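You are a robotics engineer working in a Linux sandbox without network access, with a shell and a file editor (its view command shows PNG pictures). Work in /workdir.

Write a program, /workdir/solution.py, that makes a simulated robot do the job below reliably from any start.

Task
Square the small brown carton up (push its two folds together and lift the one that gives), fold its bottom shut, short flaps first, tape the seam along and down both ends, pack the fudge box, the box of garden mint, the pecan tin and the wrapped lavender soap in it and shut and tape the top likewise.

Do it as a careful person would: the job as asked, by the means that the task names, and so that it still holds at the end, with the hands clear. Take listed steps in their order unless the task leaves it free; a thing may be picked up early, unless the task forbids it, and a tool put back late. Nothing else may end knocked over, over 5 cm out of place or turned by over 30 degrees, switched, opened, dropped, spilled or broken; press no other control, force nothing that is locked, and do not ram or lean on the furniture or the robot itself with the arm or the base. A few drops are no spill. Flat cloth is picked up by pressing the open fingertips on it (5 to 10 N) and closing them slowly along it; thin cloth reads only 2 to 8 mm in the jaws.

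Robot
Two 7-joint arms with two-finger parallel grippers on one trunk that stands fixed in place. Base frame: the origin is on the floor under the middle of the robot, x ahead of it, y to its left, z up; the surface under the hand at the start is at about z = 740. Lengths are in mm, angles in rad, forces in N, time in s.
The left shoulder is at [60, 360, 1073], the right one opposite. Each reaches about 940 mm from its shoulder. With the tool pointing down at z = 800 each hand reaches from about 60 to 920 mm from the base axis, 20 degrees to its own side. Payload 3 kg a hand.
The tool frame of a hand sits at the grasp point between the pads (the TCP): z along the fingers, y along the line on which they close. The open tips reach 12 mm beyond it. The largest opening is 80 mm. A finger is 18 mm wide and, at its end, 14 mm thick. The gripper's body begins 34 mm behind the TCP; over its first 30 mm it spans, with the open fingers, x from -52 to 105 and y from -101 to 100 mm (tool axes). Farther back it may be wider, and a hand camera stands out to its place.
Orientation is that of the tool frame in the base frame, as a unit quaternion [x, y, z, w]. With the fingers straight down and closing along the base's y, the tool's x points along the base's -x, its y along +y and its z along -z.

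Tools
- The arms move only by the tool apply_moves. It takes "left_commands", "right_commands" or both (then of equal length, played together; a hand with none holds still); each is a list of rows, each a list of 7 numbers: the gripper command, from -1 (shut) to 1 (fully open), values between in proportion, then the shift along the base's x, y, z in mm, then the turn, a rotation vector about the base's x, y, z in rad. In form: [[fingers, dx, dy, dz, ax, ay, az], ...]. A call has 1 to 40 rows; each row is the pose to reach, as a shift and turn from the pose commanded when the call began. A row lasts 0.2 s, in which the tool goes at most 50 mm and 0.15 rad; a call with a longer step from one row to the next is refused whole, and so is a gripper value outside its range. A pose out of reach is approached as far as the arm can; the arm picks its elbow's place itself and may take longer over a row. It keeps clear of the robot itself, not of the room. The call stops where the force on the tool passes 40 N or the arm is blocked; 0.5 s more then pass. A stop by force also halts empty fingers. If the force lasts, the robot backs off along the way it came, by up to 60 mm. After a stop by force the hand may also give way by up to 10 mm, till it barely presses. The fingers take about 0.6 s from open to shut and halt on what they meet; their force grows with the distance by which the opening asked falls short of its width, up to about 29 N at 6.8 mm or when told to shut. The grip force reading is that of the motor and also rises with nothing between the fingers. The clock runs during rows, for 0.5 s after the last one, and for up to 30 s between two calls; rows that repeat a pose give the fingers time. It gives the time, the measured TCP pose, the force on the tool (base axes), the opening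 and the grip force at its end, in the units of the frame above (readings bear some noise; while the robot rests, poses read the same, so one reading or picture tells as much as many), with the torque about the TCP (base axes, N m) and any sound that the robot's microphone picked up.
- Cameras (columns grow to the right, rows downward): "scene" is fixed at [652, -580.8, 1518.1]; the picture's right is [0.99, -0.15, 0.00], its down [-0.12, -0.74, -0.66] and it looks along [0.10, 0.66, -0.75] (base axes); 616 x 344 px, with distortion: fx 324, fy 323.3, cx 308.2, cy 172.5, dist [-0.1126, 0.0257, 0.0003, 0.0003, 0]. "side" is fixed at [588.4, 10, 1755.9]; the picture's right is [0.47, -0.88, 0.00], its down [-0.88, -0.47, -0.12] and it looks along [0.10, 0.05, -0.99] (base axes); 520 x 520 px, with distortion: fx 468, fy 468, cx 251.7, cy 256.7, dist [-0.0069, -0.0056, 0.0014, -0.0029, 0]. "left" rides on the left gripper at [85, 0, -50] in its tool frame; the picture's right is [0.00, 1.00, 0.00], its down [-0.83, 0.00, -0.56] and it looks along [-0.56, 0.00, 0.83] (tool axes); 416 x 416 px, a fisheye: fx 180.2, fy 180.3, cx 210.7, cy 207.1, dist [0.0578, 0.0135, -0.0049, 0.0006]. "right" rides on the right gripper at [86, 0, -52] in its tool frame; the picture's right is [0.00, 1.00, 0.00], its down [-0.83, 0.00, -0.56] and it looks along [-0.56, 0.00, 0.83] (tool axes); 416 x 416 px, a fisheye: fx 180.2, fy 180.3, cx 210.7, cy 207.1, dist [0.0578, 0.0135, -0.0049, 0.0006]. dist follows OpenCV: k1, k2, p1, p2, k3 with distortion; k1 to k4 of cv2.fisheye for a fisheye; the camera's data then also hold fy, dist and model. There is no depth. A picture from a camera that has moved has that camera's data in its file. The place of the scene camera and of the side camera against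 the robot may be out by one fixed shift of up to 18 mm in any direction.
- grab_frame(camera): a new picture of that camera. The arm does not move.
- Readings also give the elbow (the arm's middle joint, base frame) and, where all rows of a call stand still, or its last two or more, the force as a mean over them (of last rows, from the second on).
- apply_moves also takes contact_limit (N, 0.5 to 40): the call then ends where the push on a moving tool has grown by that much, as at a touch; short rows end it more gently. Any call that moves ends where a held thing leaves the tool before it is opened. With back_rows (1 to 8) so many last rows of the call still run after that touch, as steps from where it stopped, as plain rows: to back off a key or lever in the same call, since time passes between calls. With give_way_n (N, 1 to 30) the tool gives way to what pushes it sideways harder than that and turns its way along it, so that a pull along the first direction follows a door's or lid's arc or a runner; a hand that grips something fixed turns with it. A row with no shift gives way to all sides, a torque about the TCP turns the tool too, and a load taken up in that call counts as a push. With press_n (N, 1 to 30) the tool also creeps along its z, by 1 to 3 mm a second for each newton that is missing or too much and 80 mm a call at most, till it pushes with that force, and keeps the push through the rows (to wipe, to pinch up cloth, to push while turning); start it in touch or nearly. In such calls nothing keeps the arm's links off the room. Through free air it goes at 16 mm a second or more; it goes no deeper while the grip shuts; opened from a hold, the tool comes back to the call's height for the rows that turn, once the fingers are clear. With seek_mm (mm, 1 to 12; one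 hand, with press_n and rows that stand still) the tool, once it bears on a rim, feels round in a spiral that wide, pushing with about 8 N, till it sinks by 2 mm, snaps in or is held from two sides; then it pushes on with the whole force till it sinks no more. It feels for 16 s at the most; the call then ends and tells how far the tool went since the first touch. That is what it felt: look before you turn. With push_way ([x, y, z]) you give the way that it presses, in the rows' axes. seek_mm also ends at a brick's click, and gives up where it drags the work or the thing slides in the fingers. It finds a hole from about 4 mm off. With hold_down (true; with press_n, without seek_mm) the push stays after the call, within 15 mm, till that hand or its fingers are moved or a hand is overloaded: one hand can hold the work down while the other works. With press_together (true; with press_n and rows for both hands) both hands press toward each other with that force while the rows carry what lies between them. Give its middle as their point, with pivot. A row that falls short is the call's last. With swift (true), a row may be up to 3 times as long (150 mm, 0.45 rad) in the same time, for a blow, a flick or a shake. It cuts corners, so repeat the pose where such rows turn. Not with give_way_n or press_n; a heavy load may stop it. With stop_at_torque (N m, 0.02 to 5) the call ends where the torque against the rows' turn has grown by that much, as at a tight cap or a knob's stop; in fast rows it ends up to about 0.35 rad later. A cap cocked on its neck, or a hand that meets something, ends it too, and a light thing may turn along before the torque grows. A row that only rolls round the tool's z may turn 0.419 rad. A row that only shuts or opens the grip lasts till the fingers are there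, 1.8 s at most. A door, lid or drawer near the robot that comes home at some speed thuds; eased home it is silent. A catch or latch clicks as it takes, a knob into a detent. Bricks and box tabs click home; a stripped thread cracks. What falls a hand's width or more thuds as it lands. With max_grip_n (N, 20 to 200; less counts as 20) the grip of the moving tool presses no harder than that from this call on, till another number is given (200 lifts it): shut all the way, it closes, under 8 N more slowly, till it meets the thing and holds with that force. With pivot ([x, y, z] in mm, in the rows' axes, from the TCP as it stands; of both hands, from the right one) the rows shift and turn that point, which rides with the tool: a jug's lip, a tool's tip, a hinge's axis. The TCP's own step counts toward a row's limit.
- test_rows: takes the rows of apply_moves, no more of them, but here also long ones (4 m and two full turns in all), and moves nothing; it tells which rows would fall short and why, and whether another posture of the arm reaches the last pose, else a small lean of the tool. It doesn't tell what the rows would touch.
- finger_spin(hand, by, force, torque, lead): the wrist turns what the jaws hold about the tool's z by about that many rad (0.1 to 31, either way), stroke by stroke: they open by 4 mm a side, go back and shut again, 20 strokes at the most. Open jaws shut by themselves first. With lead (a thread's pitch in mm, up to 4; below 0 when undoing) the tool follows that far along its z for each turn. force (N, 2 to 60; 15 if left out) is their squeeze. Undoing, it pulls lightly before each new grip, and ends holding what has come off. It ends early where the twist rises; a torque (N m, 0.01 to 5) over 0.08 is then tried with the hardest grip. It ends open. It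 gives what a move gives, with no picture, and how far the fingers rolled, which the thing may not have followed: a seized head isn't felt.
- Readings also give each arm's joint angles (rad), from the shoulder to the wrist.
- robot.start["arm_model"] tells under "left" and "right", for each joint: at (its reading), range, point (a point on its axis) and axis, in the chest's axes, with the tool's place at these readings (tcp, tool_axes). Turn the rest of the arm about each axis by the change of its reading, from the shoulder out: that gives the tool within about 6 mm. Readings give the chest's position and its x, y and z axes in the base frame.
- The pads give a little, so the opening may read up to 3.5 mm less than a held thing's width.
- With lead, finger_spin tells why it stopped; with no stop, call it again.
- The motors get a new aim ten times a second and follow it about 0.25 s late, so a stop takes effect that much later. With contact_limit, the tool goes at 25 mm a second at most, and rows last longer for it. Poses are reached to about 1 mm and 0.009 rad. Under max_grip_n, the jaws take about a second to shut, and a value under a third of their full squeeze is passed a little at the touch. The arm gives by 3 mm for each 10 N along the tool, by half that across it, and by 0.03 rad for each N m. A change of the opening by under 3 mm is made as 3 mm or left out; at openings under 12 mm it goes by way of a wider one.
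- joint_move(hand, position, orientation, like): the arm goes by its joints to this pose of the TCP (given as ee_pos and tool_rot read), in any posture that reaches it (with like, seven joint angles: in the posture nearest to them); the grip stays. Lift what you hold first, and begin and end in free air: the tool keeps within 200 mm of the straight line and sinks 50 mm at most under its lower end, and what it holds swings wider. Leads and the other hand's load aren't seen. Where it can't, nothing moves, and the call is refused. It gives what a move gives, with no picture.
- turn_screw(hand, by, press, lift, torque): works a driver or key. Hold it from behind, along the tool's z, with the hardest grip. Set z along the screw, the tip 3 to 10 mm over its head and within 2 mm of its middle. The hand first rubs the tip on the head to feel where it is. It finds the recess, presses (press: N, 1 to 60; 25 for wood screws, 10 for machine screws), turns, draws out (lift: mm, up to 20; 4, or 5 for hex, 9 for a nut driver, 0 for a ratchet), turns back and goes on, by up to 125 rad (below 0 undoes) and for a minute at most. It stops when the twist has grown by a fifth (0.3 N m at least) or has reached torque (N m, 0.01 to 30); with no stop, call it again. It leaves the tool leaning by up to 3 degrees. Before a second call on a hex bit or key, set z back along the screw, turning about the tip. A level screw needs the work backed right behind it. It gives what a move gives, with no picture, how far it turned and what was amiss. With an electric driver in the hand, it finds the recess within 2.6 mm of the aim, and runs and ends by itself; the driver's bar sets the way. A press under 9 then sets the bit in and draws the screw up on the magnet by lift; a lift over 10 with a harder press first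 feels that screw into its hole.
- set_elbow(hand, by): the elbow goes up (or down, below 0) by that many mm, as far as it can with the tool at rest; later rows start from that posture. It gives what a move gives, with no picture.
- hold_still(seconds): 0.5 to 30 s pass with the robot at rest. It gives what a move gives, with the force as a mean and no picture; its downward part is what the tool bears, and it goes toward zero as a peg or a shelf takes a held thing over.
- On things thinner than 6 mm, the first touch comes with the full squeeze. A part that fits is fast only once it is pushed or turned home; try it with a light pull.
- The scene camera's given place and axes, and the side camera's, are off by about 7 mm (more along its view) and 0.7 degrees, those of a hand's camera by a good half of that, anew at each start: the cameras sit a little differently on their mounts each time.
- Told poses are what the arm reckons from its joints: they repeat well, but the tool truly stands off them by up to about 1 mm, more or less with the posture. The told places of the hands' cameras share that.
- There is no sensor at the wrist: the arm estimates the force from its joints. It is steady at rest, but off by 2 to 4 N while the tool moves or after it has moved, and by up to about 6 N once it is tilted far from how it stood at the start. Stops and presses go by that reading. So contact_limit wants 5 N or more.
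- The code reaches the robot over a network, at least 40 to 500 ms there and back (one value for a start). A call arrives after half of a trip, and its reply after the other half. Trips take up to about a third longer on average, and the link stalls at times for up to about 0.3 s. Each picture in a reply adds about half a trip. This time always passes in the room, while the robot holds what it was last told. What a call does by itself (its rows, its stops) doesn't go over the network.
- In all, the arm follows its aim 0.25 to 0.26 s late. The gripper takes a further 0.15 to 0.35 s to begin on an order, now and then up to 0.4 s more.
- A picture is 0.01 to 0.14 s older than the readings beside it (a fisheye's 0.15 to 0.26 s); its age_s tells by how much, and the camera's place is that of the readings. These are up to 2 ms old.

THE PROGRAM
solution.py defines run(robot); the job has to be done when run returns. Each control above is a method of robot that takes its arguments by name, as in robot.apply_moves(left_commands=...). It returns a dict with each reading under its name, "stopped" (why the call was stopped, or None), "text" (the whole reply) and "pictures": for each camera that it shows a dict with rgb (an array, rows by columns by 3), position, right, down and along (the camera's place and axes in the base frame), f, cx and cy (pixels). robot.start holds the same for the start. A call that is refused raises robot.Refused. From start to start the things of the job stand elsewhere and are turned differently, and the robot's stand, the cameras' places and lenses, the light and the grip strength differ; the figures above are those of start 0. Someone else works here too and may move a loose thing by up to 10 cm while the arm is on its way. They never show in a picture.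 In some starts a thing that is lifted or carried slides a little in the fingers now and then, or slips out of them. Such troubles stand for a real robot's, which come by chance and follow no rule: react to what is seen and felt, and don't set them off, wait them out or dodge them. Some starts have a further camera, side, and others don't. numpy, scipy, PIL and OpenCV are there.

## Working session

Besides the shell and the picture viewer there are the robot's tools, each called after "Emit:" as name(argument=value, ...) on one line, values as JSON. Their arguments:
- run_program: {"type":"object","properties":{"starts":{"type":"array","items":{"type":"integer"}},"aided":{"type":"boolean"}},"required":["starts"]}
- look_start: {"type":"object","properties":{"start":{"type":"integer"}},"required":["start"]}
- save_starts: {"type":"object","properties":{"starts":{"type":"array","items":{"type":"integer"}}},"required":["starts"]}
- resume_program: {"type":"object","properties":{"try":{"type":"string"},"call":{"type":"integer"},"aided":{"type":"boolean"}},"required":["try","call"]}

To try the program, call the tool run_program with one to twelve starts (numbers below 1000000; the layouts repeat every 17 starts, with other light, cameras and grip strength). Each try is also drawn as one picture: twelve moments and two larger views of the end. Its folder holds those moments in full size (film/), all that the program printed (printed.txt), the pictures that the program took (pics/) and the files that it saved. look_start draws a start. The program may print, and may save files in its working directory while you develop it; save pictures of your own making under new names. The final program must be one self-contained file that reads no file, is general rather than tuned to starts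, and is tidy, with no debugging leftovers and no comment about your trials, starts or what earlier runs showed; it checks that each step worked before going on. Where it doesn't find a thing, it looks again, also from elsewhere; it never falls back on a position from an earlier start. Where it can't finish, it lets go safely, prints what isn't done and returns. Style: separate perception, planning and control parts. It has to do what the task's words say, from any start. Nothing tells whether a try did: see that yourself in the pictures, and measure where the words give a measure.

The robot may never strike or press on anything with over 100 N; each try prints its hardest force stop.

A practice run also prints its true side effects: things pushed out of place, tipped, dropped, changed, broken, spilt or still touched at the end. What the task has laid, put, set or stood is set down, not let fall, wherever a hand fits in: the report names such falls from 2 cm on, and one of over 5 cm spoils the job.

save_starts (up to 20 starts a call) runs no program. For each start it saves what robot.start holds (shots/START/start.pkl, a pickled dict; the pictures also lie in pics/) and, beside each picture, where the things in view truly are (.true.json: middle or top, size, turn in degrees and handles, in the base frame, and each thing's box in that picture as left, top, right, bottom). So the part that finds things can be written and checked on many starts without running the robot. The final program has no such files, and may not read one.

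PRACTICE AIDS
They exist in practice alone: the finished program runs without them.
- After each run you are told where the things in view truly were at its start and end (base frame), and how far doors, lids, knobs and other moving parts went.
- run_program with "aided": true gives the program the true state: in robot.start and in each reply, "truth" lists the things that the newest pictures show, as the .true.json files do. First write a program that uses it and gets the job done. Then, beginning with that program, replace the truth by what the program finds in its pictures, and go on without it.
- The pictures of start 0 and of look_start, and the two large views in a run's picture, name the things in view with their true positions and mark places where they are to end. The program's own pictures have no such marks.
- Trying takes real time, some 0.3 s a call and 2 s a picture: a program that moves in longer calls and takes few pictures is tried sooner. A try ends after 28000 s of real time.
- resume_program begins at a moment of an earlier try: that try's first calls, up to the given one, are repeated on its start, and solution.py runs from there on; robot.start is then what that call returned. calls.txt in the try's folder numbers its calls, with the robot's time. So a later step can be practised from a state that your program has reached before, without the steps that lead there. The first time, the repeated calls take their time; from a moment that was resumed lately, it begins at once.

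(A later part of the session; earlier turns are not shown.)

View /workdir/v/1.png

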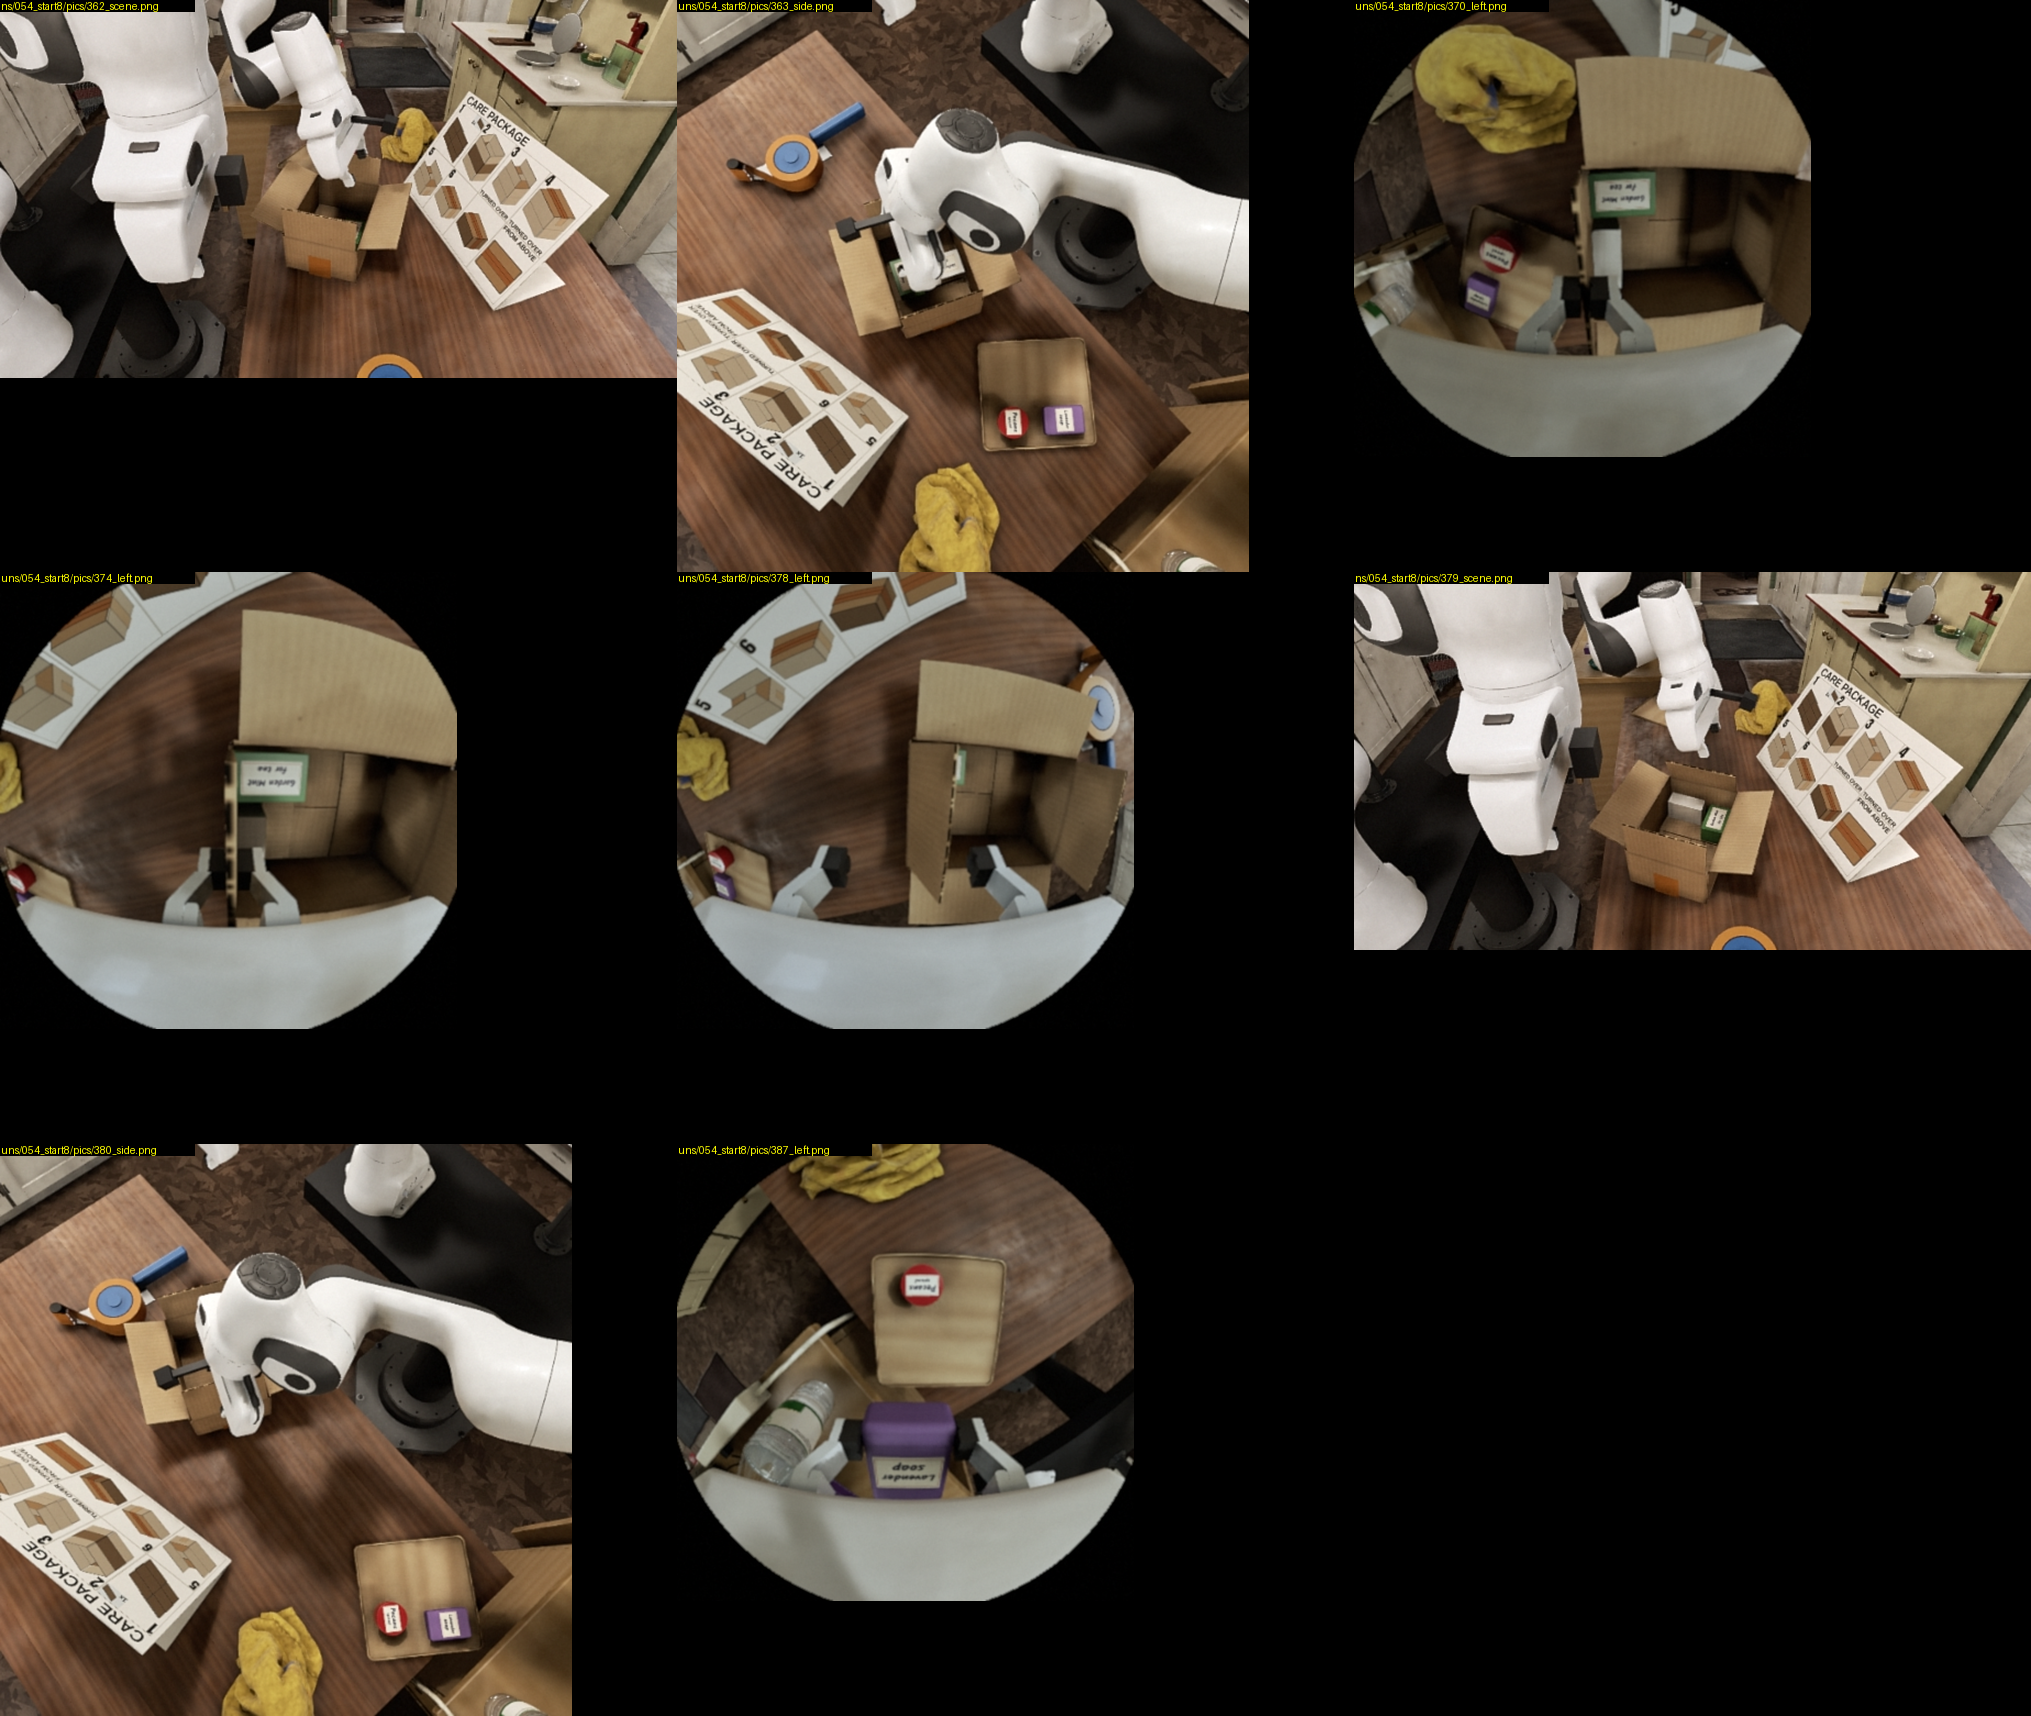

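```bash
cd /workdir && ls -la . dev && cat dev/lib0.py
```

```text
.:
total 56
drwxr-xr-x  8 agent agent  4096 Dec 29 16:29 .
drwxr-xr-x 22 root  root   4096 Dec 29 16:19 ..
drwxr-xr-x  2 agent agent  4096 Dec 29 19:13 dev
drwxr-xr-x  2 agent agent  4096 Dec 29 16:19 pics
drwxr-xr-x 55 agent agent  4096 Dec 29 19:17 runs
drwxr-xr-x 19 agent agent  4096 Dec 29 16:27 shots
-rw-r--r--  1 agent agent 23560 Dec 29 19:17 solution.py
drwxr-xr-x  3 agent agent  4096 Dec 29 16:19 start0
drwxr-xr-x  2 agent agent  4096 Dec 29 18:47 v

dev:
total 108
drwxr-xr-x 2 agent agent  4096 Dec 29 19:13 .
drwxr-xr-x 8 agent agent  4096 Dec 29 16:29 ..
-rw-r--r-- 1 agent agent   394 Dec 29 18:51 br.py
-rw-r--r-- 1 agent agent  1057 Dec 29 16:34 cam.py
-rw-r--r-- 1 agent agent  1082 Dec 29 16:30 e1.py
-rw-r--r-- 1 agent agent  1312 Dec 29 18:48 e10.py
-rw-r--r-- 1 agent agent   413 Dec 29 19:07 e11.py
-rw-r--r-- 1 agent agent   550 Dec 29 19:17 e12.py
-rw-r--r-- 1 agent agent  1453 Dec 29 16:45 e2.py
-rw-r--r-- 1 agent agent   732 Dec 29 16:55 e3.py
-rw-r--r-- 1 agent agent   898 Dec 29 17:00 e4.py
-rw-r--r-- 1 agent agent   241 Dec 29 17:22 e5.py
-rw-r--r-- 1 agent agent  1265 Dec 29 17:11 e6.py
-rw-r--r-- 1 agent agent  1545 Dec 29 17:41 e7.py
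-rw-r--r-- 1 agent agent   806 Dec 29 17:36 e8.py
-rw-r--r-- 1 agent agent  1369 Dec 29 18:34 e9.py
-rw-r--r-- 1 agent agent  1968 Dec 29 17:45 ik.py
-rw-r--r-- 1 agent agent  1034 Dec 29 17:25 lay.py
-rw-r--r-- 1 agent agent 23010 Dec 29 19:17 lib0.py
-rw-r--r-- 1 agent agent   599 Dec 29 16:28 mont.py
-rw-r--r-- 1 agent agent   423 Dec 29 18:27 t.py
-rw-r--r-- 1 agent agent   281 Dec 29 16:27 up.py
import math, time, json, pickle
import numpy as np, cv2
from scipy.spatial.transform import Rotation as Rot, Slerp
np.set_printoptions(precision=1, suppress=True, linewidth=160)
def V(*a): return np.array(a, float)
def unit(v): v=np.asarray(v,float); return v/np.linalg.norm(v)
def frame(z, y):
    """tool rotation matrix from finger direction z and closing line y"""
    z=unit(z); y=np.asarray(y,float); y=unit(y-z*(y@z)); return np.column_stack([np.cross(y,z),y,z])
def rz(deg): return Rot.from_euler('z',deg,degrees=True).as_matrix()
def rax(ax,deg): return Rot.from_rotvec(unit(ax)*math.radians(deg)).as_matrix()
DOWN=frame((0,0,-1),(0,1,0))
HANDS=('left','right'); DBG=0
def turn(A,B): return np.linalg.norm(Rot.from_matrix(B@A.T).as_rotvec())
def angles(h,R):
    """swing (x, y) from straight down and twist about the vertical, the twist within the wrist's range"""
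    z=R[:,2]; ax=np.cross(V(0,0,-1),z); n=np.linalg.norm(ax); sw=ax/n*math.atan2(n,-z[2]) if n>1e-9 else ax
    T=Rot.from_rotvec(-sw).as_matrix()@R@DOWN.T; mid=math.radians(-78 if h=='left' else 62)
    return V(sw[0],sw[1],(math.atan2(T[1,0],T[0,0])-mid+math.pi)%(2*math.pi)-math.pi+mid)
def from_angles(a): return Rot.from_rotvec((a[0],a[1],0)).as_matrix()@rz(math.degrees(a[2]))@DOWN
class Rig:
    def __init__(s, robot):
        s.r=robot; s.last=robot.start; s.n=0
        s.p={h:np.array(s.last[h+'_ee_pos'],float) for h in HANDS}
        s.R={h:Rot.from_quat(s.last[h+'_tool_rot']).as_matrix() for h in HANDS}
        s.g={h:(s.last[h+'_gripper_width'] if s.last[h+'_grip_force']<8 else 0) for h in HANDS}
        s.truth={}
        s.note(s.last)
    def note(s,o):
        s.cur=o.get('truth') or []
        for t in (o.get('truth') or []):
            if isinstance(t,dict) and 'name' in t: s.truth[t['name']]=t
    def pos(s,h): return np.array(s.last[h+'_ee_pos'],float)
    def rot(s,h): return Rot.from_quat(s.last[h+'_tool_rot']).as_matrix()
    def force(s,h): return np.array(s.last[h+'_ft_force'],float)
    def sync(s,h): s.p[h]=s.pos(h); s.R[h]=s.rot(h)
    def play(s, paths, **kw):
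        """paths: hand -> list of (p,R,g)"""
        n=max(len(v) for v in paths.values())
        for h in paths:
            k=len(s.line(h,*paths[h][0],step=48,astep=0.145))
            if k>1: paths={a:s.line(a,*paths[a][0],n=k)+paths[a][1:] for a in paths}
        n=max(len(v) for v in paths.values())
        for i in range(0,n,40):
            args={}
            for h,v in paths.items():
                v=v+[v[-1]]*(n-len(v))
                args[h+'_commands']=[[float(np.clip(g/40-1,-1,1))]+[float(a) for a in p-s.p[h]]+[float(a) for a in Rot.from_matrix(R@s.R[h].T).as_rotvec()] for p,R,g in v[i:i+40]]
                s._end=getattr(s,'_end',{}); s._end[h]=v[i:i+40][-1]
            o=s.r.apply_moves(**args,**kw); s.last=o; s.note(o)
            for h in paths:
                s.p[h],s.R[h],s.g[h]=s._end[h]
            extra=[l for l in o['text'].split('\n') if not l.startswith(('time_s','left_','right_','chest','left joints','right joints','truth','stops so far'))]
            if any('heard' in l for l in extra): print('   ',[l for l in extra if 'heard' in l][0][:100])
            for h in paths:
                if np.linalg.norm(s.pos(h)-s.p[h])>5+0.7*np.linalg.norm(s.force(h)) and not o['stopped']: print('   SHORT',h,s.pos(h)-s.p[h],' / '.join(extra)[:200]); s.sync(h); assert not getattr(s,'strict',0),'short'
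            if o['stopped']:
                (None if 'contact_limit' in kw else print('   STOP',o['stopped'][:100]))
                for h in paths: s.sync(h)
                return False
        return True
    def line(s,h,p=None,R=None,g=None,step=40,astep=0.12,frm=None,n=None):
        p0,R0,g0=frm if frm else (s.p[h],s.R[h],s.g[h])
        p=p0 if p is None else np.asarray(p,float); R=R0 if R is None else R; g=g0 if g is None else g
        a,b=angles(h,R0),angles(h,R); f=lambda t: from_angles(a+(b-a)*t)
        if R0[2,2]>-0.5 and R[2,2]>-0.5: rv=Rot.from_matrix(R@R0.T).as_rotvec(); f=lambda t: Rot.from_rotvec(rv*t).as_matrix()@R0
        tot=max(turn(f(k/8),f((k+1)/8)) for k in range(8))*8
        if n is None: n=max(1,math.ceil(np.linalg.norm(p-p0)/step),math.ceil(tot/astep))
        return [(p0+(p-p0)*k/n,f(k/n),g) for k in range(1,n+1)]
    def via(s,h,pts,step=40,astep=0.12):
        out=[];frm=None
        for q in pts:
            q=tuple(q)+(None,)*(3-len(q))
            out+=s.line(h,*q,step=step,astep=astep,frm=frm); frm=out[-1]
        return out
    def go(s,h,p=None,R=None,g=None,step=40,astep=0.12,**kw):
        return s.play({h:s.line(h,p,R,g,step,astep)},**kw)
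    def go2(s,L,Rr,step=40,astep=0.12,**kw):
        a=s.line('left',*L,step=step,astep=astep); b=s.line('right',*Rr,step=step,astep=astep); n=max(len(a),len(b))
        return s.play({'left':s.line('left',*L,n=n),'right':s.line('right',*Rr,n=n)},**kw)
    def snap(s,cam,name=None):
        o=s.r.grab_frame(camera=cam); s.note(o)
        return o['pictures'][cam]
    def show(s,tag=''):
        o=s.last
        print(tag,'t=%.1f'%o['time_s'],*[f"| {h[0]} p={s.pos(h)} e={s.pos(h)-s.p[h]} F={s.force(h)} w={o[h+'_gripper_width']} gf={o[h+'_grip_force']}" for h in HANDS])

def view(cam,target,right=(0,1,0)):
    a=unit(target-cam); y=np.array(right,float); y=unit(y-a*(a@y)); d=np.cross(a,y)
    R=frame(0.83*a-0.56*d,y)
    return cam-R@V(86,0,-52),R

def ang(g,tag='',cam=None,hands='lr'):
    if cam: g.snap(cam)
    T=g.truth; cur={t['name'] for t in g.cur}
    def a(n):
        n='small brown carton '+n
        return ('%.1f' if 'left wall' in n else '%.0f')%(T[n]['now']+0.001) if n in cur else '?'
    w=[a(n+' wall') for n in ('left','right','back')]
    s='W '+','.join(w)+' B '+','.join(a(n+' bottom flap') for n in ('left','right','front','back'))+' T '+','.join(a(n+' top flap') for n in ('left','right','front','back'))
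    c=T.get('small brown carton inside'); c2=T.get('small brown carton') if 'small brown carton' in cur else None
    hs=''.join(f" |{h[0]} {np.round(g.pos(h)).astype(int).tolist()} F{np.round(g.force(h)).astype(int).tolist()} w{g.last[h+'_gripper_width']:.0f}" for h in HANDS if h[0] in hands)
    print('[%s]'%tag,s,'in',[int(x) for x in c['top']],int(c['yaw']),('t%d'%c2['tilt']) if c2 else '',hs.replace(', ',','))
Z=V(0,0,1)
def gun(g,tag='',cam=None):
    if cam: g.snap(cam)
    t=[t for t in g.cur if t['name']=='blue tape gun']
    R=g.rot('right'); p=g.pos('right')
    if not t: print(tag,'gun unseen F',g.force('right')); return
    t=t[0]
    print(tag,'gun c',R.T@(V(*t['centre'])-p),'h',R.T@(V(*t['handles'][0])-p),'yaw',t['yaw'],'tilt',t['tilt'],t['foot_top_z'],'F',g.force('right'),'T',g.last['right_torque'],'w',g.last['right_gripper_width'])
GRIP=V(-33,-17,-2); ROLLER=V(139,-48,0)
def gun_ori(heading,psi): return rz(heading)@rax((0,1,0),psi)@rax((1,0,0),90)
def gun_pose(roller,G): return roller+G@(GRIP-ROLLER),G@DOWN,0
def gun_low(G):
    """height of the gun's origin when its nose rests on z=0"""
    n=G.T@Z
    return -min((ROLLER+V(0,0,z))@n-r*np.hypot(n[0],n[1]) for z,r in ((-29,10),(-25,12)))
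def take_gun(g):
    t=g.truth['blue tape gun']; G0=rz(t['yaw']); C=V(*t['centre'])
    p=C+G0@GRIP
    g.go('right',p+V(0,0,70),G0@DOWN,44); g.go('right',p,step=20); g.go('right',g=0); gun(g,'shut')
    G1=gun_ori(t['yaw'],50); rv=Rot.from_matrix(G1@G0.T).as_rotvec()
    nose=C+G0@(ROLLER+V(0,0,-29)); path=[]
    for k in range(1,21):
        G=Rot.from_rotvec(rv*k/20).as_matrix()@G0
        o=nose-G@(ROLLER+V(0,0,-29)); o[2]=740+gun_low(G)+max(0,k-13)*8
        path.append((o+G@GRIP,G@DOWN,0))
    g.play({'right':path[:13]}); gun(g,'half'); g.play({'right':path[13:]}); gun(g,'up')
def sq_frames(g):
    c=g.truth['small brown carton inside']; yaw=c['yaw']
    u=rz(yaw)@V(1,0,0); v=rz(yaw)@V(0,1,0)
    return V(c['top'][0],c['top'][1],740)+45*v,u,v
def tipR(i,al):
    """shut hand leaning back by al degrees from the way i that it pushes, camera up and ahead"""
    t=math.radians(al); z=-Z*math.cos(t)+i*math.sin(t); x=i*math.cos(t)+Z*math.sin(t)
    return frame(z,np.cross(z,x))
def tip(p,i,al):
    R=tipR(i,al); return p-9*R[:,0]-12*R[:,2],R,0
def sq_stage(O,u,th,shift):
    t=math.radians(th); A=O+u*(-105+shift)+Z*3.5
    e=u*math.cos(t)+Z*math.sin(t); n=-u*math.sin(t)+Z*math.cos(t)
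    C=A+210*u+150*e
    return A,C,e,n
def sq_left(O,u,th,k):
    t=math.radians(th); A,C,e,n=sq_stage(O,u,th,150*(1-math.cos(t))); al=float(np.clip(th-18,0,52))
    hh=1.5+18*math.sin(math.radians(al))
    return tip(A+u*(k-3.5*math.sin(t)+(max(0,hh-5)/math.tan(t)))+Z*(hh-3.5),u,al)
def sq_right(O,u,th,k):
    t=math.radians(th); A,C,e,n=sq_stage(O,u,th,150*(1-math.cos(t)))
    return tip(C+u*(3.5*math.sin(t)-k)-Z*7.2,-u,-4)
def claw(u,top,be=15,w=70):
    """open hand over a corner: the outer pad at the corner's u, the inner fingertip at its height"""
    t=math.radians(be); z=-Z*math.cos(t)-u*math.sin(t); R=frame(z,-u)
    return top-u*w/math.cos(t)-w/2*R[:,1]-12*z,R,w
def pass1(g,O,u,v):
    g.go2(tip(O-125*u+120*Z,u,0),tip(O+275*u+120*Z,-u,-4)); g.go2(tip(O-115*u+1.5*Z,u,0),tip(O+265*u+1.5*Z,-u,-4),step=20)
    g.go2(sq_left(O,u,2,14),sq_right(O,u,2,14),step=3); ang(g,2)
    K=lambda th: np.interp(th,[6,12,20,30,40,55],[14,11,6,3,2,1])
    for ths in (range(4,21,2),range(23,81,3)):
        g.play({'left':[sq_left(O,u,th,K(th)) for th in ths],'right':[sq_right(O,u,th,K(th)) for th in ths]}); ang(g,ths[-1])
    ths=range(76,19,-4)
    g.play({'left':[sq_left(O,u,th,-3) for th in ths],'right':[sq_right(O,u,th,-3) for th in ths]}); ang(g,'rest')
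def pass2(g,O,u,v,top=140):
    def corner(th,shift=None):
        t=math.radians(th); A,C,e,n=sq_stage(O,u,th,150*(1-math.cos(t)) if shift is None else shift)
        return C+3.5*Z+u*3.5*math.sin(t)
    g.go('right',g.p['right']+u*8+Z*40); g.go('right',*claw(u,corner(25)+u*10+Z*30)); g.go('right',*claw(u,corner(25)+u*10+Z*3),step=15)
    K=lambda th: np.interp(th,[20,40,55],[4,2,1])
    ths=range(25,89,3)
    g.play({'left':[sq_left(O,u,th,K(th)) for th in ths],'right':[claw(u,corner(th)-u*(K(th)+4*th/90)+Z*1) for th in ths]}); ang(g,ths[-1])
    g.play({'right':[(g.p['right'],g.R['right'],70)]*5},press_n=15,push_way=[0,0,-1],hold_down=True); ang(g,'press'); 
    g.go('left',g.p['left']-u*60+Z*150,step=20); ang(g,'alone')
    sh=150*(1-math.cos(math.radians(88)))
    dz=g.pos('right')[2]-claw(u,corner(88))[0][2]; print('dz',dz); g.sync('right')
    def at(th,up): return claw(u,corner(th,sh)+u*(-4+(18/math.tan(math.radians(180-th)) if th>90 else 0))+Z*up)
    for th in range(100,top+1,10):
        g.go('right',*at(th,dz-3*(th<120)),step=6); ang(g,th,hands='r')
    for th in (125,110,95,85):
        p,R,w=at(th,dz+6); g.go('right',p+u*5,step=6); ang(g,th,hands='r')
    g.go('right',g.p['right']+Z*60+u*10); ang(g,'free',hands='')
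def side_hand(point,a,d,tilt=30,w=50):
    """open hand whose fingertips bear on a wall at point, pushing along a, the wrist raised toward d"""
    t=math.radians(tilt); z=a*math.cos(t)-d*math.sin(t); x=a*math.sin(t)+d*math.cos(t)
    R=frame(z,np.cross(z,x)); return point-9*x-12*z,R,w
def roll_box(g,c,a,half,off,deg,c_end,lift,sq=4):
    """squeeze the box at centre c between the hands along a (left to right) and roll it by deg about a"""
    d=rax(a,-deg/2)@Z
    def hands(c,Q,gap): return [side_hand(c+Q@(off+s*a*(half+gap)),-s*Q@a,Q@d) for s in (-1,1)]
    I=np.eye(3)
    g.go2(*hands(c+Z*90,I,30)); g.go2(*hands(c,I,20)); g.go2(*hands(c,I,-sq),step=5); ang(g,'hold')
    way=[(c+Z*lift*k/3,I) for k in (1,2,3)]+[(c+Z*lift+(c_end+Z*25-c-Z*lift)*k/16,rax(a,deg*k/16)) for k in range(1,17)]
    P=[hands(cc,Q,-sq) for cc,Q in way]
    for i in range(0,len(P),4 if DBG else 99):
        Q=P[i:i+(4 if DBG else 99)]; g.play({'left':[p[0] for p in Q],'right':[p[1] for p in Q]}); ang(g,'roll %d'%i)
        if DBG: print('   err',*[(g.pos(h)-g.p[h],np.degrees(Rot.from_matrix(g.rot(h)@g.R[h].T).as_rotvec())) for h in HANDS])
    Q=rax(a,deg); g.go2(*hands(c_end+Z*1,Q,-sq),step=5); ang(g,'down'); g.go2(*hands(c_end+Z*1,Q,20),step=5); g.go2(*hands(c_end+Z*140,Q,60))
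def park(g,y=0):
    g.go2((V(480,330,1100),DOWN,80),(V(480,-420,1100),DOWN,80))
def parts(g,end='bottom'):
    for n in ('left','right','front','back'):
        t=g.truth.get('small brown carton %s %s flap'%(n,end)); t and print('  ',n,t['pivot'],t['axis'],t['now'])
def box_fit(T):
    """centre, axes (u,v,w) and wall angle from the true parts"""
    N='small brown carton'; th=90
    for n in ('left','right','back'):
        if N+' %s wall'%n in T: th=T[N+' %s wall'%n]['now']; th=180-th if n=='back' else th
    t=math.radians(th); e=V(math.cos(t),0,math.sin(t)); n=V(math.sin(t),0,-math.cos(t))
    mid={'front':-75*e-1.75*Z,'back':75*e+1.75*Z,'left':V(-105,0,0)-1.75*n,'right':V(105,0,0)+1.75*n}
    A=[];B=[]
    for s,m in mid.items():
        k=N if s=='front' else N+' %s wall'%s
        if k in T: A.append(m); B.append(T[k]['centre'])
        for end,sg in (('bottom',-1),('top',1)):
            k=N+' %s %s flap'%(s,end)
            if k in T: A.append(m+V(0,sg*(50.5 if s in('front','back') else 47),0)); B.append(T[k]['pivot'])
    A=np.array(A,float);B=np.array(B,float)
    if len(A)<3: return None
    Q=Rot.align_vectors(B-B.mean(0),A-A.mean(0))[0].as_matrix()
    return B.mean(0)-Q@A.mean(0),Q,th
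def look_box(g,cams=('side','scene')):
    T={}
    for c in cams:
        g.snap(c); T.update({t['name']:t for t in g.cur})
    g.cur=list(T.values()); return box_fit(T)
def ang(g,tag='',cam=None,hands='lr'):
    if cam: look_box(g,(cam,) if isinstance(cam,str) else cam)
    T={t['name']:t for t in g.cur}; b=box_fit(T)
    def a(n):
        n='small brown carton '+n
        return '%.0f'%(T[n]['now']+0.001) if n in T else '?'
    s='B '+','.join(a(n+' bottom flap') for n in ('left','right','front','back'))+' T '+','.join(a(n+' top flap') for n in ('left','right','front','back'))
    if b: s='W%.1f '%b[2]+s+' c%s u%.0f/%.0f v%.0f'%(np.round(b[0]).astype(int).tolist(),math.degrees(math.atan2(b[1][1,0],b[1][0,0])),math.degrees(math.asin(b[1][2,0])),math.degrees(math.asin(np.clip(b[1][2,1],-1,1))))
    hs=''.join(f" |{h[0]} {np.round(g.pos(h)).astype(int).tolist()} F{np.round(g.force(h)).astype(int).tolist()}" for h in HANDS if h[0] in hands)
    print('[%s]'%tag,(s+hs).replace(', ',','))
def flat_axes(Q):
    u=unit(Q[:,0]*V(1,1,0)); return u,np.cross(Z,u)
def tip_up(g,h,c,u,v,dbg=True):
    """pinch the upper near flap of the lying tube and stand the tube on its far flaps"""
    hinge=c-50.5*v+76.75*Z; R=frame(v,Z if h=='left' else -Z); p=hinge-50*v
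    g.go(h,p-70*v+Z*60,R,50); g.go(h,p-70*v); g.go(h,p,step=20); g.go(h,g=0); ang(g,'pinch','side',hands=h[0])
    piv=c+125.5*v; piv[2]=740; arm=p-piv
    path=[]
    for a in range(5,91,5):
        Q=rax(u,-a); back=200*min(1,a/45)
        path.append((piv-back*v+Q@arm,Q@R,0))
    for i in range(0,18,3 if dbg else 18):
        g.play({h:path[i:i+(3 if dbg else 18)]}); ang(g,'tip%d'%(5*i+15),'side' if i in(6,15) else None,hands=h[0])
def probe(g,h,poses):
    rows=[[0]+[float(a) for a in p-g.p[h]]+[float(a) for a in Rot.from_matrix(R@g.R[h].T).as_rotvec()] for p,R in [x[:2] for x in poses]]
    o=g.r.test_rows(**{h+'_commands':rows}); return o['text']
def hinge(c,u,v,name,up=True):
    """hinge middle, inward direction of an upper flap of the standing box (u,v level; 'u+','u-','v+','v-')"""
    s=1 if name[1]=='+' else -1
    if name[0]=='u': return c+s*106.75*u+47*Z,-s*u
    return c+s*76.75*v+50.5*Z,-s*v
def flap_dirs(i,deg):
    t=math.radians(deg); return Z*math.cos(t)+i*math.sin(t), -i*math.cos(t)+Z*math.sin(t)   # along, outer normal
def touch(point,n,R,w=0):
    """TCP that puts the fingertips' nearest corner on the plane through point with normal n"""
    m=R.T@n; s=-np.clip(m*8,-1,1)*V(9,14+w/2,0)+V(0,0,12)
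    return point-R@s
def stand_axes(Q):
    u=unit(Q[:,0]*V(1,1,0)); return u,np.cross(Z,u)

def cam_down(d):
    """hand straight down with its camera toward d"""
    return frame(-Z,np.cross(-Z,d))
def lean(R,d,deg):
    """R with the wrist leaning toward d"""
    return rax(np.cross(Z,d),deg)@R
def short_pose(c,u,v,s,deg,hand,r=None,gap=0):
    """shut hand on the short flap at end s, folded by deg"""
    H,i=hinge(c,u,v,'u+' if s>0 else 'u-'); side=np.cross(Z,-i)*hand
    R=lean(cam_down(-i*math.cos(math.radians(50))+side*math.sin(math.radians(50))),-i,15)
    d,n=flap_dirs(i,deg); r=np.interp(deg,[0,50,90,135],[62,55,38,30]) if r is None else r
    return touch(H+d*r+n*(1.75+gap)-side*14,n,R),R,0
def long_pose(c,u,v,s,deg,r=None,gap=0,w=50):
    H,i=hinge(c,u,v,'v+' if s>0 else 'v-'); R=lean(cam_down(-i),-i,25)
    d,n=flap_dirs(i,deg); r=np.interp(deg,[0,50,90],[64,56,40]) if r is None else r
    return touch(H+d*r+n*(1.75+gap),n,R,w),R,w
def both(g,q,**kw): return g.play({'left':[x[0] for x in q],'right':[x[1] for x in q]},**kw)
def up(q,h): return [(p+Z*h,R,w) for p,R,w in q]

def edge_fold(g,h,H,i,R,w,top=90,dbg=True,sink=3):
    """press on a flap's edge and draw it inward"""
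    def at(a,sink=sink):
        d,n=flap_dirs(i,a); r=np.interp(a,[0,45,90],[75,75,60])
        tipc=H+d*r+n*1.75*min(1,a/20)-Z*sink
        return tipc+i*np.interp(a,[0,45],[-2,-5])*(-1)*0-12*R[:,2],R,w
    g.go(h,at(0,-60)[0],R,w); g.go(h,*at(0,-4)); g.go(h,*at(0),step=4); ang(g,'on',hands=h[0])
    A=[0,5,10,15,20,30,45,60,75,90]; A=[a for a in A if a<=top]
    for a0,a1 in zip(A,A[1:]):
        if not g.play({h:[at(a) for a in np.linspace(a0,a1,4)[1:]]}): break
        if dbg or a1 in (30,90): ang(g,a1,hands=h[0])
    g.play({h:[at(a,-3) for a in np.linspace(a1,a1*.4,6)]}); g.go(h,g.p[h]+Z*70)
def hold_flaps(g,c,u,v,at=-70,tilt=40,press=2):
    top=c+Z*52.25+u*at; R=lean(cam_down(-u),-u,tilt); p=touch(top,Z,R,0); p-=v*((p-top)@v)
    g.go('left',p+Z*110,R,80); g.go('left',p+Z*50); g.go('left',p-Z*press,step=8)

def carry(g,h,c,u,v,name,c2,hd2,cam):
    H,i=hinge(c,u,v,name); R=cam_down(cam); hd=math.degrees(math.atan2(u[1],u[0]))
    g.go(h,H+Z*130,R,40); g.go(h,H+Z*58,step=20); g.go(h,g=0)
    Y=rz(hd2-hd); g.go(h,V(c2[0],c2[1],c[2])+Y@(H+Z*60-c),Y@R,step=15,astep=.06)
    g.go(h,g.p[h]-Z*2); g.go(h,g=40); g.go(h,g.p[h]+Z*80)
def jn(g,h='right'): print('     q',np.round(g.last[h+'_joint angles'],2).tolist(),'elbow',np.round(g.last[h+'_elbow']).tolist())

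def gp(g,tag,cam='side'):
    g.snap(cam); t=[t for t in g.cur if t['name']=='blue tape gun']
    R=g.rot('right'); p=g.pos('right'); b=box_fit({t['name']:t for t in g.cur})
    s='gun? '
    if t:
        t=t[0]; c=V(*t['centre']); h=V(*t['handles'][0]); d=R.T@(c-h); s='c%s rel%.0f '%(np.round(R.T@(c-p)),math.degrees(math.atan2(d[1],-d[0])))
    print(tag,s,'box',np.round(b[0][:2]) if b else '?','F',np.round(g.force('right')),'Tz %.2f'%(R[:,2]@g.last['right_torque']),'w',g.last['right_gripper_width'],'L',np.round(g.force('left')))

def put_gun(g,C,yaw):
    G0=rz(yaw); G1=gun_ori(yaw,50); rv=Rot.from_matrix(G1@G0.T).as_rotvec()
    nose=C+G0@(ROLLER+V(0,0,-29)); path=[]
    for k in range(20,-1,-1):
        G=Rot.from_rotvec(rv*k/20).as_matrix()@G0
        o=nose-G@(ROLLER+V(0,0,-29)); o[2]=740+gun_low(G)+max(0,k-13)*8
        path.append((o+G@GRIP,G@DOWN,0))
    g.go('right',path[0][0]+Z*60,path[0][1]); g.go('right',*path[0]); g.play({'right':path}); gun(g,'down')
    g.go('right',g=44); g.go('right',g.p['right']+Z*120)
def wall_hand(point,a,d,tilt,w=60):
    p,R,w=side_hand(point,a,d,tilt,w)
    return (p if tilt>=0 else p-18*d+18*R[:,0]),R,w
def flip(g,c,u,v,end,sq=4):
    def hands(c,deg,gap):
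        Q=rax(v,-deg); lam=np.interp(deg,[0,80,180],[25,0,-45])
        return [wall_hand(c+Q@(-7*Z+s*v*(78.5+gap)),-s*v,Q@Z,lam) for s in (1,-1)]
    g.go2(*hands(c+Z*150,0,50)); g.go2(*hands(c,0,20)); jn(g,'left'); jn(g); g.go2(*hands(c,0,-sq),step=5); ang(g,'hold','side')
    g.go2(*hands(c+Z*60,0,-sq),step=15); ang(g,'lift','side')
    for a0 in range(0,180,45):
        both(g,[hands(c+Z*60+(end+Z*60-c-Z*60)*max(0,(a-90)/90),a,-sq) for a in range(a0+5,a0+46,5)]); ang(g,'roll%d'%(a0+45),'side')
    jn(g,'left'); jn(g)
    g.go2(*hands(end+Z*1,180,-sq),step=10); ang(g,'down','side'); g.go2(*hands(end+Z*1,180,20),step=5); g.go2(*hands(end+Z*200,180,60))

def quarter(g,c,v,off,d0,lam0,lam1,end,lift,sq=5):
    """squeeze the box (centre c) along v at the offset off and roll its top toward the robot by 90 degrees"""
    def hands(c,deg,gap):
        Q=rax(v,deg); lam=np.interp(deg,[0,90],[lam0,lam1])
        return [side_hand(c+Q@(off+s*v*(78.5+gap)),-s*v,Q@d0,lam,60) for s in (1,-1)]
    g.go2(*hands(c,0,20)); g.go2(*hands(c,0,-sq),step=8); ang(g,'hold','scene')
    g.go2(*hands(c+Z*lift,0,-sq),step=15); ang(g,'lift','scene')
    both(g,[hands(c+Z*lift+(end+Z*(lift+c[2]-end[2])-c-Z*lift)*a/90,a,-sq) for a in range(5,91,5)]); ang(g,'roll','scene')
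    jn(g,'left'); jn(g)
    g.go2(*hands(end+Z*1,90,-sq),step=10); ang(g,'down','scene'); g.go2(*hands(end+Z*1,90,20),step=8); ang(g,'free','scene')
    return hands

def near_axes(Q,hd):
    u=unit(Q[:,0]*V(1,1,0)); u=u*np.sign(u@rz(hd)[:,0]); return u,np.cross(Z,u)
def inner_pose(c,u,v,s,deg,gap=0,w=50):
    H,i=hinge(c,u,v,'v+' if s>0 else 'v-'); R=lean(cam_down(-i),-i,8)
    d,n=flap_dirs(i,deg); r=np.interp(-deg,[0,60,110],[56,52,48])
    return touch(H+d*r-n*(1.75+gap),-n,R,w),R,w
def spread(g,c,u,v,top=110,hold=3):
    P=lambda a,gap=0:[inner_pose(c,u,v,s,-a,gap) for s in (1,-1)]
    g.go2(*up(P(0,10),70)); g.go2(*P(0,10),step=15); ang(g,'in')
    both(g,[P(a) for a in range(0,51,5)]); ang(g,50,'scene')
    both(g,[P(a) for a in range(55,top+1,5)]); ang(g,top,'scene'); g.r.hold_still(seconds=hold)
    both(g,[P(a,4) for a in range(top-10,40,-10)]); g.go2(*up(P(45,4),90)); ang(g,'spread','scene')

ITEMS=(('fudge box',50,78,32,12,-6,27,790),('box of garden mint',72,48,40,24,40,0,789),('pecan tin',55,55,38,18,40,0,827),('wrapped lavender soap',50,74,26,10,-8,25,804))
def pick(g,name,wid,ln,ht,be,off):
    t=g.truth[name]; C=V(*t['centre']); k=0 if abs(t['size'][0]-ln)<1 else 1
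    d=rz(t['yaw'])[:,k]; away=unit((C-V(60,360,0))*V(1,1,0))
    d=away if wid==ln else d*np.sign(d@away)
    R=lean(cam_down(d),-d,be); p=C+d*off+Z*(ht/2+2)
    g.go('left',p+Z*90,R,min(80,wid+20)); g.go('left',p+Z*25); g.go('left',p,step=10); g.go('left',g=0,max_grip_n=20)
    g.go('left',p+Z*30,step=15); g.go('left',p+Z*200); g.snap('left'); t=g.truth[name]
    print(name,'w',g.last['left_gripper_width'],g.last['left_grip_force'],'F',g.force('left'),'held at',V(*t['centre'])-g.pos('left'),t['tilt'])
def place(g,name,c,u,v,wid,be,v0,zT):
    R=lean(cam_down(v),-v,be); p=c+v*v0; p[2]=zT; q=p.copy(); q[2]=965
    g.go('left',q,R); q[2]=900; g.go('left',q,step=10); ok=g.go('left',p,step=8); f=g.force('left'); g.snap('left'); a=V(*g.truth[name]['centre'])
    g.go('left',g=min(80,wid+14)); q[2]=965; g.go('left',p+Z*30,step=10); g.go('left',q,step=25); g.snap('left'); t=g.truth[name]
    print('  placed',ok,f,'uv',(V(*t['centre'])-c)@np.c_[u,v],'z',t['foot_top_z'],'fell',a[2]-t['centre'][2],'tilt',t['tilt'],'yaw',t['yaw'])
```

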